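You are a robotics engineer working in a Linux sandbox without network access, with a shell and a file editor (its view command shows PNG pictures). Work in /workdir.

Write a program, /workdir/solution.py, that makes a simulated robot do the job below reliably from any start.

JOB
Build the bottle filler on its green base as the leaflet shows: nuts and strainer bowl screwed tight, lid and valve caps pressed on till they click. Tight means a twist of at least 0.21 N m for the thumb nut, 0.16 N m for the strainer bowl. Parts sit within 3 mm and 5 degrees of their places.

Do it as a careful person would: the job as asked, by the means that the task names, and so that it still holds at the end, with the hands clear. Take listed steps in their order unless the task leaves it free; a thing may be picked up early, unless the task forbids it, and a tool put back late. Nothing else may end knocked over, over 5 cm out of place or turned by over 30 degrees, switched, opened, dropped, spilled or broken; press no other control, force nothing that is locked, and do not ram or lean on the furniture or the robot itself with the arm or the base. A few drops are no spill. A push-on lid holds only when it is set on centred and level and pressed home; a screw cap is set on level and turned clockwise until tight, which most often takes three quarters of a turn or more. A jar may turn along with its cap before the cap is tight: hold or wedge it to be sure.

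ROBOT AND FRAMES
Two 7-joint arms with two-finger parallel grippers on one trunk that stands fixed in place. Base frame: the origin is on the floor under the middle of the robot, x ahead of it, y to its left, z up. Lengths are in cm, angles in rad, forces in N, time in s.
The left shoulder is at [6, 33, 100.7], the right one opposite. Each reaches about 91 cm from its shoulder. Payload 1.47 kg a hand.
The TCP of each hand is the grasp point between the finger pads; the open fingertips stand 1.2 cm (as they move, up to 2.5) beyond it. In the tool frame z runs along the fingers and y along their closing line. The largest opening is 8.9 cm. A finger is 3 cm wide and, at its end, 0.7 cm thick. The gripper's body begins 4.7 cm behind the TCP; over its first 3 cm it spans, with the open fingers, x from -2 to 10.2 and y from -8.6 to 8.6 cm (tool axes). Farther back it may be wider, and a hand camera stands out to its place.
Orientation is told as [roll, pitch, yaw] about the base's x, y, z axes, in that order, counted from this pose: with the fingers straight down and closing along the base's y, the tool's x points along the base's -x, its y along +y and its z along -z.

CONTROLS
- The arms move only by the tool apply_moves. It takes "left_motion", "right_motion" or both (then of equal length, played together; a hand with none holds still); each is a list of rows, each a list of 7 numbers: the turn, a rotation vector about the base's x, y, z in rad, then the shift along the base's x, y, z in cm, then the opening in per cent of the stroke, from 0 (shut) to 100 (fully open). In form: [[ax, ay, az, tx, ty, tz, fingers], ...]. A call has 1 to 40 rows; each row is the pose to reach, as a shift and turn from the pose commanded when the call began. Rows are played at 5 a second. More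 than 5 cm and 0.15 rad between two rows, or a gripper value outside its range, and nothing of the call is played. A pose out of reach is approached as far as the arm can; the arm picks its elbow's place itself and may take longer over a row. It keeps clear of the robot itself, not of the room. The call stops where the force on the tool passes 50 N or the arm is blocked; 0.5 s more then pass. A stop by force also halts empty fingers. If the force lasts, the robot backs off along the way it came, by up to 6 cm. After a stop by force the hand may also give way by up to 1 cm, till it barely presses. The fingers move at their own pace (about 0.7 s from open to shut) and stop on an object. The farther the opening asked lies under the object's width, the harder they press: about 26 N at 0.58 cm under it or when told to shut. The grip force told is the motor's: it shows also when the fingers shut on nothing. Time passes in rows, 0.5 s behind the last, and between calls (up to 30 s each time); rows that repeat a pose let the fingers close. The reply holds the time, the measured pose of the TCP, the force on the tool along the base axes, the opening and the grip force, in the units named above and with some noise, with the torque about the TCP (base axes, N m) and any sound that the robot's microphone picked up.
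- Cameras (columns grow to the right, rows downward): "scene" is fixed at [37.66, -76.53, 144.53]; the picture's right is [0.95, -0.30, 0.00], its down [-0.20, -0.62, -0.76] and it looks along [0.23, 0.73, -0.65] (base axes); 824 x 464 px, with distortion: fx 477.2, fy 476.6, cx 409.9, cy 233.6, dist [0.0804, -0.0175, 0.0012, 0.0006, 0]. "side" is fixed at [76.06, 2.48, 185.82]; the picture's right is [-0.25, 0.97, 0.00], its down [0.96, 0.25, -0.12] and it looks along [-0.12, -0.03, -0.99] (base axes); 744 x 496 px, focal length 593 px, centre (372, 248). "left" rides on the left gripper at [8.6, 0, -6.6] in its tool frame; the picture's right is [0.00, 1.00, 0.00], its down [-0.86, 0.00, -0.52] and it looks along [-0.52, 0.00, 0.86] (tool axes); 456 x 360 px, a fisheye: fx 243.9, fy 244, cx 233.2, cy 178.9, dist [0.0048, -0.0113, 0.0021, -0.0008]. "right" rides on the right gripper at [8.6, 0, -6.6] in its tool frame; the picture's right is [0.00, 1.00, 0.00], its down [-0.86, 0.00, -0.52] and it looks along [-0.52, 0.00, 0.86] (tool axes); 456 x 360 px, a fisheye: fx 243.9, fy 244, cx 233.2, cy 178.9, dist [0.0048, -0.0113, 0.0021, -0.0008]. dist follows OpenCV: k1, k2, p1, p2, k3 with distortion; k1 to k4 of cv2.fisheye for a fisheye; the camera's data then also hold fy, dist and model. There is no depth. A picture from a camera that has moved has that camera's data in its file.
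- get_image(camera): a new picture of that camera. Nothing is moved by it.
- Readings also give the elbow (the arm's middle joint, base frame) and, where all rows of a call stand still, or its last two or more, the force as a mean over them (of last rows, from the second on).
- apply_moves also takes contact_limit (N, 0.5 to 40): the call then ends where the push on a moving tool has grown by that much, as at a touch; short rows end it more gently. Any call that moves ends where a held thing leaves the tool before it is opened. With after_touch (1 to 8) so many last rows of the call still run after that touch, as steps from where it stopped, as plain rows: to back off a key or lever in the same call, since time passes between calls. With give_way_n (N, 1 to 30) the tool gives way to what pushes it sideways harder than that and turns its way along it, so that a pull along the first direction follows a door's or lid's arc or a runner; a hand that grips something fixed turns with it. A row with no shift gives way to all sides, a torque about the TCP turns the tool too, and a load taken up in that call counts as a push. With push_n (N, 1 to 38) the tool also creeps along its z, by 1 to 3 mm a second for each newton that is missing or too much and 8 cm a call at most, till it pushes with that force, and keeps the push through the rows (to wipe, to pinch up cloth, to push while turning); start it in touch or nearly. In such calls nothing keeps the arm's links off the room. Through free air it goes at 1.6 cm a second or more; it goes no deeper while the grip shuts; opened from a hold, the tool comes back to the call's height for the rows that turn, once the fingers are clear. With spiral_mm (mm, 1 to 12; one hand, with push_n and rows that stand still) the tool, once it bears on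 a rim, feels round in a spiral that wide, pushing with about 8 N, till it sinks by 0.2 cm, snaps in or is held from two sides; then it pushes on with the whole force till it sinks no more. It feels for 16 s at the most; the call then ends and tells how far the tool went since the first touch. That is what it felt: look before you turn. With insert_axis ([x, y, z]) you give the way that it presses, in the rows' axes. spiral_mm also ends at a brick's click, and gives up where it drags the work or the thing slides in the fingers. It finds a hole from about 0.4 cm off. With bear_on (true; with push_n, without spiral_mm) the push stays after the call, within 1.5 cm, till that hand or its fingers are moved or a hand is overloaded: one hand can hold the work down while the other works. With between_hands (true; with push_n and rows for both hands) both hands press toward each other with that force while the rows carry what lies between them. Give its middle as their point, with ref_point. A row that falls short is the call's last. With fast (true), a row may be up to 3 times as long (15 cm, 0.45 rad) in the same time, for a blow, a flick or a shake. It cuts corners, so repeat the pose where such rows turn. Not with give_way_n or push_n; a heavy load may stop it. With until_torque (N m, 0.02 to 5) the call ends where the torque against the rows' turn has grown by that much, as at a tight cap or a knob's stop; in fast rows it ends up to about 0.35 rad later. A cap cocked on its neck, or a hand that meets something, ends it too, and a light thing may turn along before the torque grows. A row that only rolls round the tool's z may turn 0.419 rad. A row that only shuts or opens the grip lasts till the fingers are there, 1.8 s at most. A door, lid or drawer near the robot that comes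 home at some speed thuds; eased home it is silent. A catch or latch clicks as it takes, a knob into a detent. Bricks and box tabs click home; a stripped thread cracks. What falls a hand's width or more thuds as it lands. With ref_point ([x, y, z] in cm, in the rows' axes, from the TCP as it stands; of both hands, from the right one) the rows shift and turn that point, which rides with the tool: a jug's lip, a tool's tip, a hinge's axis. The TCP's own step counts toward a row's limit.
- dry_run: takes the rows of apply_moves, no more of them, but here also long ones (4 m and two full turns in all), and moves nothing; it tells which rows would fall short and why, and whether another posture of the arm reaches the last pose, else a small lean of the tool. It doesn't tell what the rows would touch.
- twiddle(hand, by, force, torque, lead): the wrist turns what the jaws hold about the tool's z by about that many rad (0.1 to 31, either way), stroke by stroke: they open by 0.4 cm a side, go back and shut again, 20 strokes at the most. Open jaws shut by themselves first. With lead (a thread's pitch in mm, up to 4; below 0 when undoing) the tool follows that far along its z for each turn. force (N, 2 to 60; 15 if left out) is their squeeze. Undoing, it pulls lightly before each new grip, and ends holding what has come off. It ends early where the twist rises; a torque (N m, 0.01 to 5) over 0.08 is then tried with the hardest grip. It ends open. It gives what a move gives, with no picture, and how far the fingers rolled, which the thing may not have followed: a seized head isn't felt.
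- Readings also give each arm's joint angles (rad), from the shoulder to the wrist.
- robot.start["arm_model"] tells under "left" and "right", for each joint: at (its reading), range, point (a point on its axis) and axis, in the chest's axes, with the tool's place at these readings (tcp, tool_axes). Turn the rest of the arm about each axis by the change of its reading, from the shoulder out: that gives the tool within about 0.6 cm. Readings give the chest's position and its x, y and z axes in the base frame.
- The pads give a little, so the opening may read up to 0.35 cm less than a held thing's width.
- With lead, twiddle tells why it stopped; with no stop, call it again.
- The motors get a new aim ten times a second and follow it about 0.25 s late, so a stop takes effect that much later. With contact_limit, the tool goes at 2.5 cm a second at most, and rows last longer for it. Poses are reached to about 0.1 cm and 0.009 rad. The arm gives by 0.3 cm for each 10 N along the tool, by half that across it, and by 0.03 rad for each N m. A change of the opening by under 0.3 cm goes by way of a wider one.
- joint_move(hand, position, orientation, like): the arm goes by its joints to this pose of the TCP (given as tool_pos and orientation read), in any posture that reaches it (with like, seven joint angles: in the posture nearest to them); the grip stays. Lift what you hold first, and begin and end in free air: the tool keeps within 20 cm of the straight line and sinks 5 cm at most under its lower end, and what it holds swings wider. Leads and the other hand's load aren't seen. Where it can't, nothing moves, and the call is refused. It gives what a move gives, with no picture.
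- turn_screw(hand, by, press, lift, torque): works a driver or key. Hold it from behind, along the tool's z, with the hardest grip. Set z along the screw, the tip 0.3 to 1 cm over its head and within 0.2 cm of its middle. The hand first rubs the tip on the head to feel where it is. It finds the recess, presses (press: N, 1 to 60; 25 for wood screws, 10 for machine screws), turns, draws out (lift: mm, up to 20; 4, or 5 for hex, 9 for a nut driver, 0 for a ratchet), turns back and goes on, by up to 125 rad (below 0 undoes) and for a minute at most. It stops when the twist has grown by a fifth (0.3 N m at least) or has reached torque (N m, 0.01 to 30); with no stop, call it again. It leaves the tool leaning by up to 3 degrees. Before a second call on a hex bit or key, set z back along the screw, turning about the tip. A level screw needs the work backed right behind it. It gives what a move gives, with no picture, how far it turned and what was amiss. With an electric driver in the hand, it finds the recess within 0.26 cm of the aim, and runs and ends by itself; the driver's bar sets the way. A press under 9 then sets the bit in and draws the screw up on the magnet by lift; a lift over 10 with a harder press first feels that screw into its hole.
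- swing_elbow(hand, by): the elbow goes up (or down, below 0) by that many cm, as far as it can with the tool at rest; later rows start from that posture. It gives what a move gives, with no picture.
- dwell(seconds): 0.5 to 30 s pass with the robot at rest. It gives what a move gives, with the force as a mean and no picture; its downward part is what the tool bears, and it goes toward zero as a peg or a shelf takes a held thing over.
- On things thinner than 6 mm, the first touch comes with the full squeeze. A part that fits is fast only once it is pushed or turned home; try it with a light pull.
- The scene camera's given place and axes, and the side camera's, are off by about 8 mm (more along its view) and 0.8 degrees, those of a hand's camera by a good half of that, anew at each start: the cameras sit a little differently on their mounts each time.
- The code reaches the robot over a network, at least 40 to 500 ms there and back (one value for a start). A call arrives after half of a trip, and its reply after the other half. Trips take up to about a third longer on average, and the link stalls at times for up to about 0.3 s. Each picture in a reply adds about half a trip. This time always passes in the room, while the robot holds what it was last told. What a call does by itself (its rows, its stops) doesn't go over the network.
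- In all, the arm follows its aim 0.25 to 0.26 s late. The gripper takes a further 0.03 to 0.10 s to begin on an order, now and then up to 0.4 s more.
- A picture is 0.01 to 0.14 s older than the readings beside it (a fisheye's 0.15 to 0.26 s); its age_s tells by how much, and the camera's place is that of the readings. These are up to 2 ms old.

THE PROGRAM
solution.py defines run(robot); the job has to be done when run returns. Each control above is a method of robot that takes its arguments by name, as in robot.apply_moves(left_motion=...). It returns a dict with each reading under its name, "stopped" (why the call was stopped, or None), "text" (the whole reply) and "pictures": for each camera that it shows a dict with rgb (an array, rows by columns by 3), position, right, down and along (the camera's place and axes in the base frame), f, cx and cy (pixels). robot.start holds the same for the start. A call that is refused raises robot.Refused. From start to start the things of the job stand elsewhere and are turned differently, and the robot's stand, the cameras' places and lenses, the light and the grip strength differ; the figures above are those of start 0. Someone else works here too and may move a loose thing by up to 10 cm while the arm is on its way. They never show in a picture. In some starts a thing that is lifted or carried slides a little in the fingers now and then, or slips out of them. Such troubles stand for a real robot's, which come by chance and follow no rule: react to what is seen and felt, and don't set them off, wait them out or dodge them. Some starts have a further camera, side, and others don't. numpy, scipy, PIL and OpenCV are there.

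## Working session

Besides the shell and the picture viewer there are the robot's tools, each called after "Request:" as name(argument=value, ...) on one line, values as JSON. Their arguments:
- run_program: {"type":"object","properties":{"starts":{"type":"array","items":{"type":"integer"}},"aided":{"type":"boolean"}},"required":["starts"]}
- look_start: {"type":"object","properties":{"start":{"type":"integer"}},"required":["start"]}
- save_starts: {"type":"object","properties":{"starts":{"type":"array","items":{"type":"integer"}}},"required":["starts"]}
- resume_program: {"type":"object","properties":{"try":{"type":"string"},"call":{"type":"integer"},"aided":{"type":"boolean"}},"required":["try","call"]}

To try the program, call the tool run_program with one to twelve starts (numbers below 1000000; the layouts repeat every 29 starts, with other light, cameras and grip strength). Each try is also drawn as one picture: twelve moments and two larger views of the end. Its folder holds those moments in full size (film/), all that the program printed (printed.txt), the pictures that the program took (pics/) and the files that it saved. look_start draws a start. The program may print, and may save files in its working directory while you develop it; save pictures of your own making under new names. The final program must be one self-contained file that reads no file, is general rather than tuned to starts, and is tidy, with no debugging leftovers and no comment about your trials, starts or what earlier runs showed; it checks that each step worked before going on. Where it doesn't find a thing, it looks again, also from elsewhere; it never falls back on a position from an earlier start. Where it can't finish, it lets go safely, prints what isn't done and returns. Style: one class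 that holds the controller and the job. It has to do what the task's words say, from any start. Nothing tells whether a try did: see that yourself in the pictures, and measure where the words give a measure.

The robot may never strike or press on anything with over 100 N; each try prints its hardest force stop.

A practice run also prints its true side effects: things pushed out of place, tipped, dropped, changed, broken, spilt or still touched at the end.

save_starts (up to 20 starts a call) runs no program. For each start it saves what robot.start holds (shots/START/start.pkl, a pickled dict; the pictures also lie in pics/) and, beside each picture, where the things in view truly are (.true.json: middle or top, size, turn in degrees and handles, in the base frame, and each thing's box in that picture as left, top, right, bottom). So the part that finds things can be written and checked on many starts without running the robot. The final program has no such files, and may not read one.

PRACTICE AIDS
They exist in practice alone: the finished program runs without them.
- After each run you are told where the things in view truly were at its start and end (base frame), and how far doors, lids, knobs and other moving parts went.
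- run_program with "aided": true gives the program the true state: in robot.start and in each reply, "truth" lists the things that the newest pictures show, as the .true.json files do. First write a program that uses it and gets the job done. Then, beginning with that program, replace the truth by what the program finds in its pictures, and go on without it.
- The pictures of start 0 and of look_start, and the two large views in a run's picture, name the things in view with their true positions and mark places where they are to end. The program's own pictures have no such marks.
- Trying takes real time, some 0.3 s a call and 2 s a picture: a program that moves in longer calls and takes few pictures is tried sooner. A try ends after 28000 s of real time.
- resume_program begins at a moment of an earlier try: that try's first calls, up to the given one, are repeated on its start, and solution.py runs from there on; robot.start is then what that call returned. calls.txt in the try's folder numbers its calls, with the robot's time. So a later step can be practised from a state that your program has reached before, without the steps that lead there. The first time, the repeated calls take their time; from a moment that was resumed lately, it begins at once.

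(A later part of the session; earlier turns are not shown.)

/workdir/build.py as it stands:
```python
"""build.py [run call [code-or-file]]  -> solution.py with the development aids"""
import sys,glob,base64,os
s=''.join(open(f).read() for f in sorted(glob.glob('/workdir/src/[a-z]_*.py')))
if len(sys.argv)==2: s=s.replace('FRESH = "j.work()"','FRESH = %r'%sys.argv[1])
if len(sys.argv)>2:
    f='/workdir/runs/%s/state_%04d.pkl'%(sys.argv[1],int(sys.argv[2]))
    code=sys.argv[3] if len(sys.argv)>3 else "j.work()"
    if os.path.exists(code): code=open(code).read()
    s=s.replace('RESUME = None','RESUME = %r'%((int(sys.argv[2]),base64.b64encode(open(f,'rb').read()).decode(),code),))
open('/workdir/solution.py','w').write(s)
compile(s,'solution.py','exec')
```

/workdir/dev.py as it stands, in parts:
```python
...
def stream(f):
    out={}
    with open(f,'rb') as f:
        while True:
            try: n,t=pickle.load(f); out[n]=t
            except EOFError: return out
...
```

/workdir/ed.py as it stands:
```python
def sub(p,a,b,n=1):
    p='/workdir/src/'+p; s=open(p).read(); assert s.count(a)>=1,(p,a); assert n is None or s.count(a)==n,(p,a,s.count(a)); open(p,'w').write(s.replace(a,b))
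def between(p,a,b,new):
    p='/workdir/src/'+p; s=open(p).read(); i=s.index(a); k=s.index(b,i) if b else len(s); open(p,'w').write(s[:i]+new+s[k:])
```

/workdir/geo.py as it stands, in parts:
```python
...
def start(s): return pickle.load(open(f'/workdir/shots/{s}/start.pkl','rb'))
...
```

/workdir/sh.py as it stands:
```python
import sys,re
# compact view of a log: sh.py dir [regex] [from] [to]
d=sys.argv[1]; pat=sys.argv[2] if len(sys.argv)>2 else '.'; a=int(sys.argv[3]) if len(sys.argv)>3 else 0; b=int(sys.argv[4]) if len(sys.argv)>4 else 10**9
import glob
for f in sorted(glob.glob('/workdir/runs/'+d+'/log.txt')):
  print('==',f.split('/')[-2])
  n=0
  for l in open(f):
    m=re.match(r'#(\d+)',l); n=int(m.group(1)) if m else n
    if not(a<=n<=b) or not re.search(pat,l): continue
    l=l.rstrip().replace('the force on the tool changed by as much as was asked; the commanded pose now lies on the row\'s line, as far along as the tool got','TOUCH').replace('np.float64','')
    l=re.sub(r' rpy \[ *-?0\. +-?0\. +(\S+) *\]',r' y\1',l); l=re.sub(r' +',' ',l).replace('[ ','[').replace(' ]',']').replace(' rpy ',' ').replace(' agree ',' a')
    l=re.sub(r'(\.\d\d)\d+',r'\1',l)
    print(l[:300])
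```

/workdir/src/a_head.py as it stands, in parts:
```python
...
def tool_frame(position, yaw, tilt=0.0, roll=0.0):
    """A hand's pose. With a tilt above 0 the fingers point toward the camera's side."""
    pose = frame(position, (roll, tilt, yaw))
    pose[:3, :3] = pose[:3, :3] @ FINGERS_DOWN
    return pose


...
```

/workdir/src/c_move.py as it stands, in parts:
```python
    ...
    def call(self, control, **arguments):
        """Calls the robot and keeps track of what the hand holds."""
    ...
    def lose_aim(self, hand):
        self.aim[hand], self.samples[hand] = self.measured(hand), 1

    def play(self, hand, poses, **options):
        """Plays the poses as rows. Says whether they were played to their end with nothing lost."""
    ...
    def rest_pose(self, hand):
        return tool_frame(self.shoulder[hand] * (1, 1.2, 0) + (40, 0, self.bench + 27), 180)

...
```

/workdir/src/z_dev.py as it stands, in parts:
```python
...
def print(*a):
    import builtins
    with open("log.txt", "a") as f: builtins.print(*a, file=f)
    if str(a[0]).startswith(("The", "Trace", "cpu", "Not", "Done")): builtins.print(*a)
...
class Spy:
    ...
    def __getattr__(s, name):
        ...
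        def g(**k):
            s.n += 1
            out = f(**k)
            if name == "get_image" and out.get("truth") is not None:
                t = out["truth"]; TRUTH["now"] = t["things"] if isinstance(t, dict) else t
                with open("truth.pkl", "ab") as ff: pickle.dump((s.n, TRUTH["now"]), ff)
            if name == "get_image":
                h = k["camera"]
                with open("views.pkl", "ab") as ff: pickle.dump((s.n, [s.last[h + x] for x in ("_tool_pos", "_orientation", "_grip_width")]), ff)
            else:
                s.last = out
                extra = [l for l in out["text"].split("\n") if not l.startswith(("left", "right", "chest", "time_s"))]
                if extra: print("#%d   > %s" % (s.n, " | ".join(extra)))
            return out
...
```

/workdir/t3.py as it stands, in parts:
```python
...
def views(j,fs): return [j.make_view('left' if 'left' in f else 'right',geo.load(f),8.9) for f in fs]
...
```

Request:
run_program(starts=[21,23,24,25], aided=true)

```text
start 21: the program ran to its end; ended at 1401 s after 596 calls; force stops 0; side effects: none; picture: runs/019_start21/film.png
truly, at the start (base frame, cm): drip pan middle [56.2, 31.0, 74.9], turned -93.0 degrees; bottle nest middle [66.0, 34.4, 75.4], turned -82.0 degrees; sample bottle middle [79.1, 40.6, 78.1], turned -73.0 degrees; sample bottle middle [73.7, 34.2, 78.1], turned -107.0 degrees; sample bottle middle [76.3, 22.5, 78.1], turned -95.0 degrees; filler column middle [73.0, -22.5, 83.1], turned -90.0 degrees; filler column middle [73.0, -27.7, 83.1], turned -90.0 degrees; manifold middle [58.8, 5.2, 75.9], turned -85.0 degrees; filling spout middle [73.0, -32.7, 79.3], turned -90.0 degrees; filling spout middle [73.0, -37.5, 79.3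], turned -90.0 degrees; filling spout middle [73.0, -42.3, 79.3], turned -90.0 degrees; strainer middle [59.8, -31.1, 75.9], turned -101.0 degrees; thumb nut middle [80.1, 14.5, 74.8], turned -80.0 degrees; thumb nut middle [78.2, -0.1, 74.8], turned -118.0 degrees; valve cap middle [63.9, -18.0, 75.0], turned -123.0 degrees; valve cap middle [63.6, -23.5, 75.0], turned -82.0 degrees
truly, at the end (base frame, cm): drip pan middle [69.5, -2.5, 75.9], turned -90.0 degrees; bottle nest middle [69.5, -2.5, 76.8], turned -90.0 degrees; sample bottle middle [69.6, 2.9, 79.9], turned -143.0 degrees; sample bottle middle [69.5, -2.5, 79.9], turned -147.0 degrees; sample bottle middle [69.5, -8.1, 79.9], turned -125.0 degrees; filler column middle [69.5, -12.5, 83.5], turned -92.0 degrees; filler column middle [69.5, 14.5, 83.5], turned 178.0 degrees; manifold middle [69.6, 1.1, 89.9], turned -90.0 degrees; filling spout middle [69.5, 3.1, 88.9], turned -89.0 degrees; filling spout middle [69.6, -2.5, 88.9], turned -101.0 degrees; filling spout middle [69.6, -8.0, 88.9], turned -40.0 degrees; strainer middle [69.7, 8.8, 94.4], turned -70.0 degrees; thumb nut middle [69.5, 14.5, 91.4], turned -109.0 degrees; thumb nut middle [69.5, -12.5, 91.4], turned -144.0 degrees; valve cap middle [69.6, -8.0, 93.0], turned -133.0 degrees; valve cap middle [69.6, -2.5, 93.0], turned -111.0 degrees
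Done: the bottle filler is built.
cpu 142.110496153 sim 1400.6 calls 596

start 23: the program ran to its end; ended at 1477 s after 620 calls; force stops 0; side effects: none; picture: runs/019_start23/film.png
truly, at the start (base frame, cm): drip pan middle [56.4, 35.4, 74.9], turned -92.0 degrees; bottle nest middle [65.0, 34.5, 75.4], turned -84.0 degrees; sample bottle middle [72.3, 41.2, 78.1], turned -63.0 degrees; sample bottle middle [73.9, 30.6, 78.1], turned -84.0 degrees; sample bottle middle [76.7, 23.2, 78.1], turned -96.0 degrees; filler column middle [73.0, -22.5, 83.1], turned -90.0 degrees; filler column middle [73.0, -27.7, 83.1], turned -90.0 degrees; manifold middle [60.5, 2.2, 75.9], turned -88.0 degrees; filling spout middle [73.0, -32.7, 79.3], turned -90.0 degrees; filling spout middle [73.0, -37.5, 79.3], turned -90.0 degrees; filling spout middle [73.0, -42.3, 79.3], turned -90.0 degrees; strainer middle [59.0, -33.6, 75.9], turned -93.0 degrees; thumb nut middle [82.7, 10.1, 74.8], turned -88.0 degrees; thumb nut middle [80.6, -5.8, 74.8], turned -113.0 degrees; valve cap middle [67.0, -25.7, 75.0], turned -98.0 degrees; valve cap middle [60.9, -27.0, 75.0], turned -78.0 degrees
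truly, at the end (base frame, cm): drip pan middle [69.5, -2.5, 75.9], turned -90.0 degrees; bottle nest middle [69.5, -2.5, 76.8], turned -90.0 degrees; sample bottle middle [69.5, -8.1, 79.9], turned -93.0 degrees; sample bottle middle [69.5, 3.0, 79.9], turned -115.0 degrees; sample bottle middle [69.5, -2.5, 79.9], turned -136.0 degrees; filler column middle [69.5, -12.5, 83.5], turned -91.0 degrees; filler column middle [69.5, 14.5, 83.5], turned 179.0 degrees; manifold middle [69.5, 1.0, 89.9], turned -90.0 degrees; filling spout middle [69.5, 3.0, 88.9], turned -90.0 degrees; filling spout middle [69.6, -2.5, 88.9], turned -100.0 degrees; filling spout middle [69.6, -8.0, 88.9], turned -89.0 degrees; strainer middle [69.4, 8.8, 94.4], turned -64.0 degrees; thumb nut middle [69.5, 14.5, 91.4], turned -116.0 degrees; thumb nut middle [69.5, -12.5, 91.4], turned -136.0 degrees; valve cap middle [69.6, -8.0, 93.0], turned -28.0 degrees; valve cap middle [69.6, -2.5, 93.0], turned -49.0 degrees
Done: the bottle filler is built.
cpu 142.369709004 sim 1476.6 calls 620

start 24: the program ran to its end; ended at 1368 s after 620 calls; force stops 0; side effects: none; picture: runs/019_start24/film.png
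truly, at the start (base frame, cm): drip pan middle [56.4, 28.3, 74.9], turned -90.0 degrees; bottle nest middle [66.8, 34.0, 75.4], turned -87.0 degrees; sample bottle middle [75.4, 40.7, 78.1], turned -89.0 degrees; sample bottle middle [81.1, 33.8, 78.1], turned -69.0 degrees; sample bottle middle [73.0, 23.6, 78.1], turned -101.0 degrees; filler column middle [73.0, -22.5, 83.1], turned -90.0 degrees; filler column middle [73.0, -27.7, 83.1], turned -90.0 degrees; manifold middle [56.7, 2.6, 75.9], turned -93.0 degrees; filling spout middle [73.0, -32.7, 79.3], turned -90.0 degrees; filling spout middle [73.0, -37.5, 79.3], turned -90.0 degrees; filling spout middle [73.0, -42.3, 79.3], turned -90.0 degrees; strainer middle [54.7, -28.0, 75.9], turned -94.0 degrees; thumb nut middle [80.5, 16.9, 74.8], turned -88.0 degrees; thumb nut middle [83.3, 0.0, 74.8], turned -116.0 degrees; valve cap middle [63.8, -21.8, 75.0], turned -81.0 degrees; valve cap middle [60.4, -30.6, 75.0], turned -98.0 degrees
truly, at the end (base frame, cm): drip pan middle [69.6, -2.5, 75.9], turned -90.0 degrees; bottle nest middle [69.6, -2.6, 76.8], turned -90.0 degrees; sample bottle middle [69.5, -2.7, 79.9], turned -136.0 degrees; sample bottle middle [69.5, -8.1, 79.9], turned -98.0 degrees; sample bottle middle [69.7, 2.9, 79.9], turned -132.0 degrees; filler column middle [69.5, -12.5, 83.5], turned -91.0 degrees; filler column middle [69.5, 14.5, 83.5], turned 179.0 degrees; manifold middle [69.6, 0.9, 89.9], turned -90.0 degrees; filling spout middle [69.5, 2.9, 88.9], turned -90.0 degrees; filling spout middle [69.5, -2.6, 88.9], turned -103.0 degrees; filling spout middle [69.6, -8.1, 88.9], turned -51.0 degrees; strainer middle [69.6, 8.8, 94.4], turned -84.0 degrees; thumb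 nut middle [69.5, 14.5, 91.4], turned -109.0 degrees; thumb nut middle [69.5, -12.5, 91.4], turned -162.0 degrees; valve cap middle [69.5, 2.9, 93.0], turned -22.0 degrees; valve cap middle [69.5, -2.6, 93.0], turned -68.0 degrees
Done: the bottle filler is built.
cpu 135.352015634 sim 1367.6 calls 620

start 25: the program ran to its end; ended at 645 s after 319 calls; force stops 0; side effects: bf bowl on the floor; picture: runs/019_start25/film.png
truly, at the start (base frame, cm): drip pan middle [56.1, 26.1, 74.9], turned -75.0 degrees; bottle nest middle [66.9, 31.9, 75.4], turned -91.0 degrees; sample bottle middle [82.6, 26.6, 78.1], turned -54.0 degrees; sample bottle middle [74.7, 33.7, 78.1], turned -69.0 degrees; sample bottle middle [73.0, 21.6, 78.1], turned -103.0 degrees; filler column middle [73.0, -22.5, 83.1], turned -90.0 degrees; filler column middle [73.0, -27.7, 83.1], turned -90.0 degrees; manifold middle [57.1, -1.4, 75.9], turned -76.0 degrees; filling spout middle [73.0, -32.7, 79.3], turned -90.0 degrees; filling spout middle [73.0, -37.5, 79.3], turned -90.0 degrees; filling spout middle [73.0, -42.3, 79.3], turned -90.0 degrees; strainer middle [57.3, -30.8, 75.9], turned -71.0 degrees; thumb nut middle [77.9, 10.6, 74.8], turned -81.0 degrees; thumb nut middle [81.7, 1.7, 74.8], turned -64.0 degrees; valve cap middle [65.4, -21.5, 75.0], turned -98.0 degrees; valve cap middle [65.2, -26.8, 75.0], turned -69.0 degrees
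truly, at the end (base frame, cm): drip pan middle [69.6, -2.6, 75.9], turned -90.0 degrees; bottle nest middle [69.7, -2.7, 76.8], turned 90.0 degrees; sample bottle middle [69.7, 2.9, 79.9], turned -124.0 degrees; sample bottle middle [69.7, -8.2, 79.9], turned -99.0 degrees; sample bottle middle [69.7, -2.7, 79.9], turned -143.0 degrees; filler column middle [69.5, -12.4, 83.5], turned -90.0 degrees; filler column middle [69.5, 14.5, 83.5], turned -180.0 degrees; manifold middle [53.5, -3.1, 75.9], turned -86.0 degrees; filling spout middle [73.0, -32.7, 79.3], turned -90.0 degrees; filling spout middle [73.0, -37.5, 79.3], turned -90.0 degrees; filling spout middle [73.0, -42.3, 79.3], turned -90.0 degrees; strainer middle [57.3, -30.8, 75.9], turned -71.0 degrees; thumb nut middle [65.5, 25.6, 74.8], turned -80.0 degrees; thumb nut middle [56.6, -44.4, 74.8], turned -74.0 degrees; valve cap middle [65.4, -21.5, 75.0], turned -98.0 degrees; valve cap middle [65.2, -26.8, 75.0], turned -69.0 degrees
Not done (the left hand can't get clear): manifold, thumb nut, thumb nut, strainer bowl, strainer, lid, spout, spout, spout, valve cap, valve cap, valve cap, last look
Not done (the left hand can't get clear): taking the hands clear
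cpu 67.867141426 sim 644.5 calls 319
```

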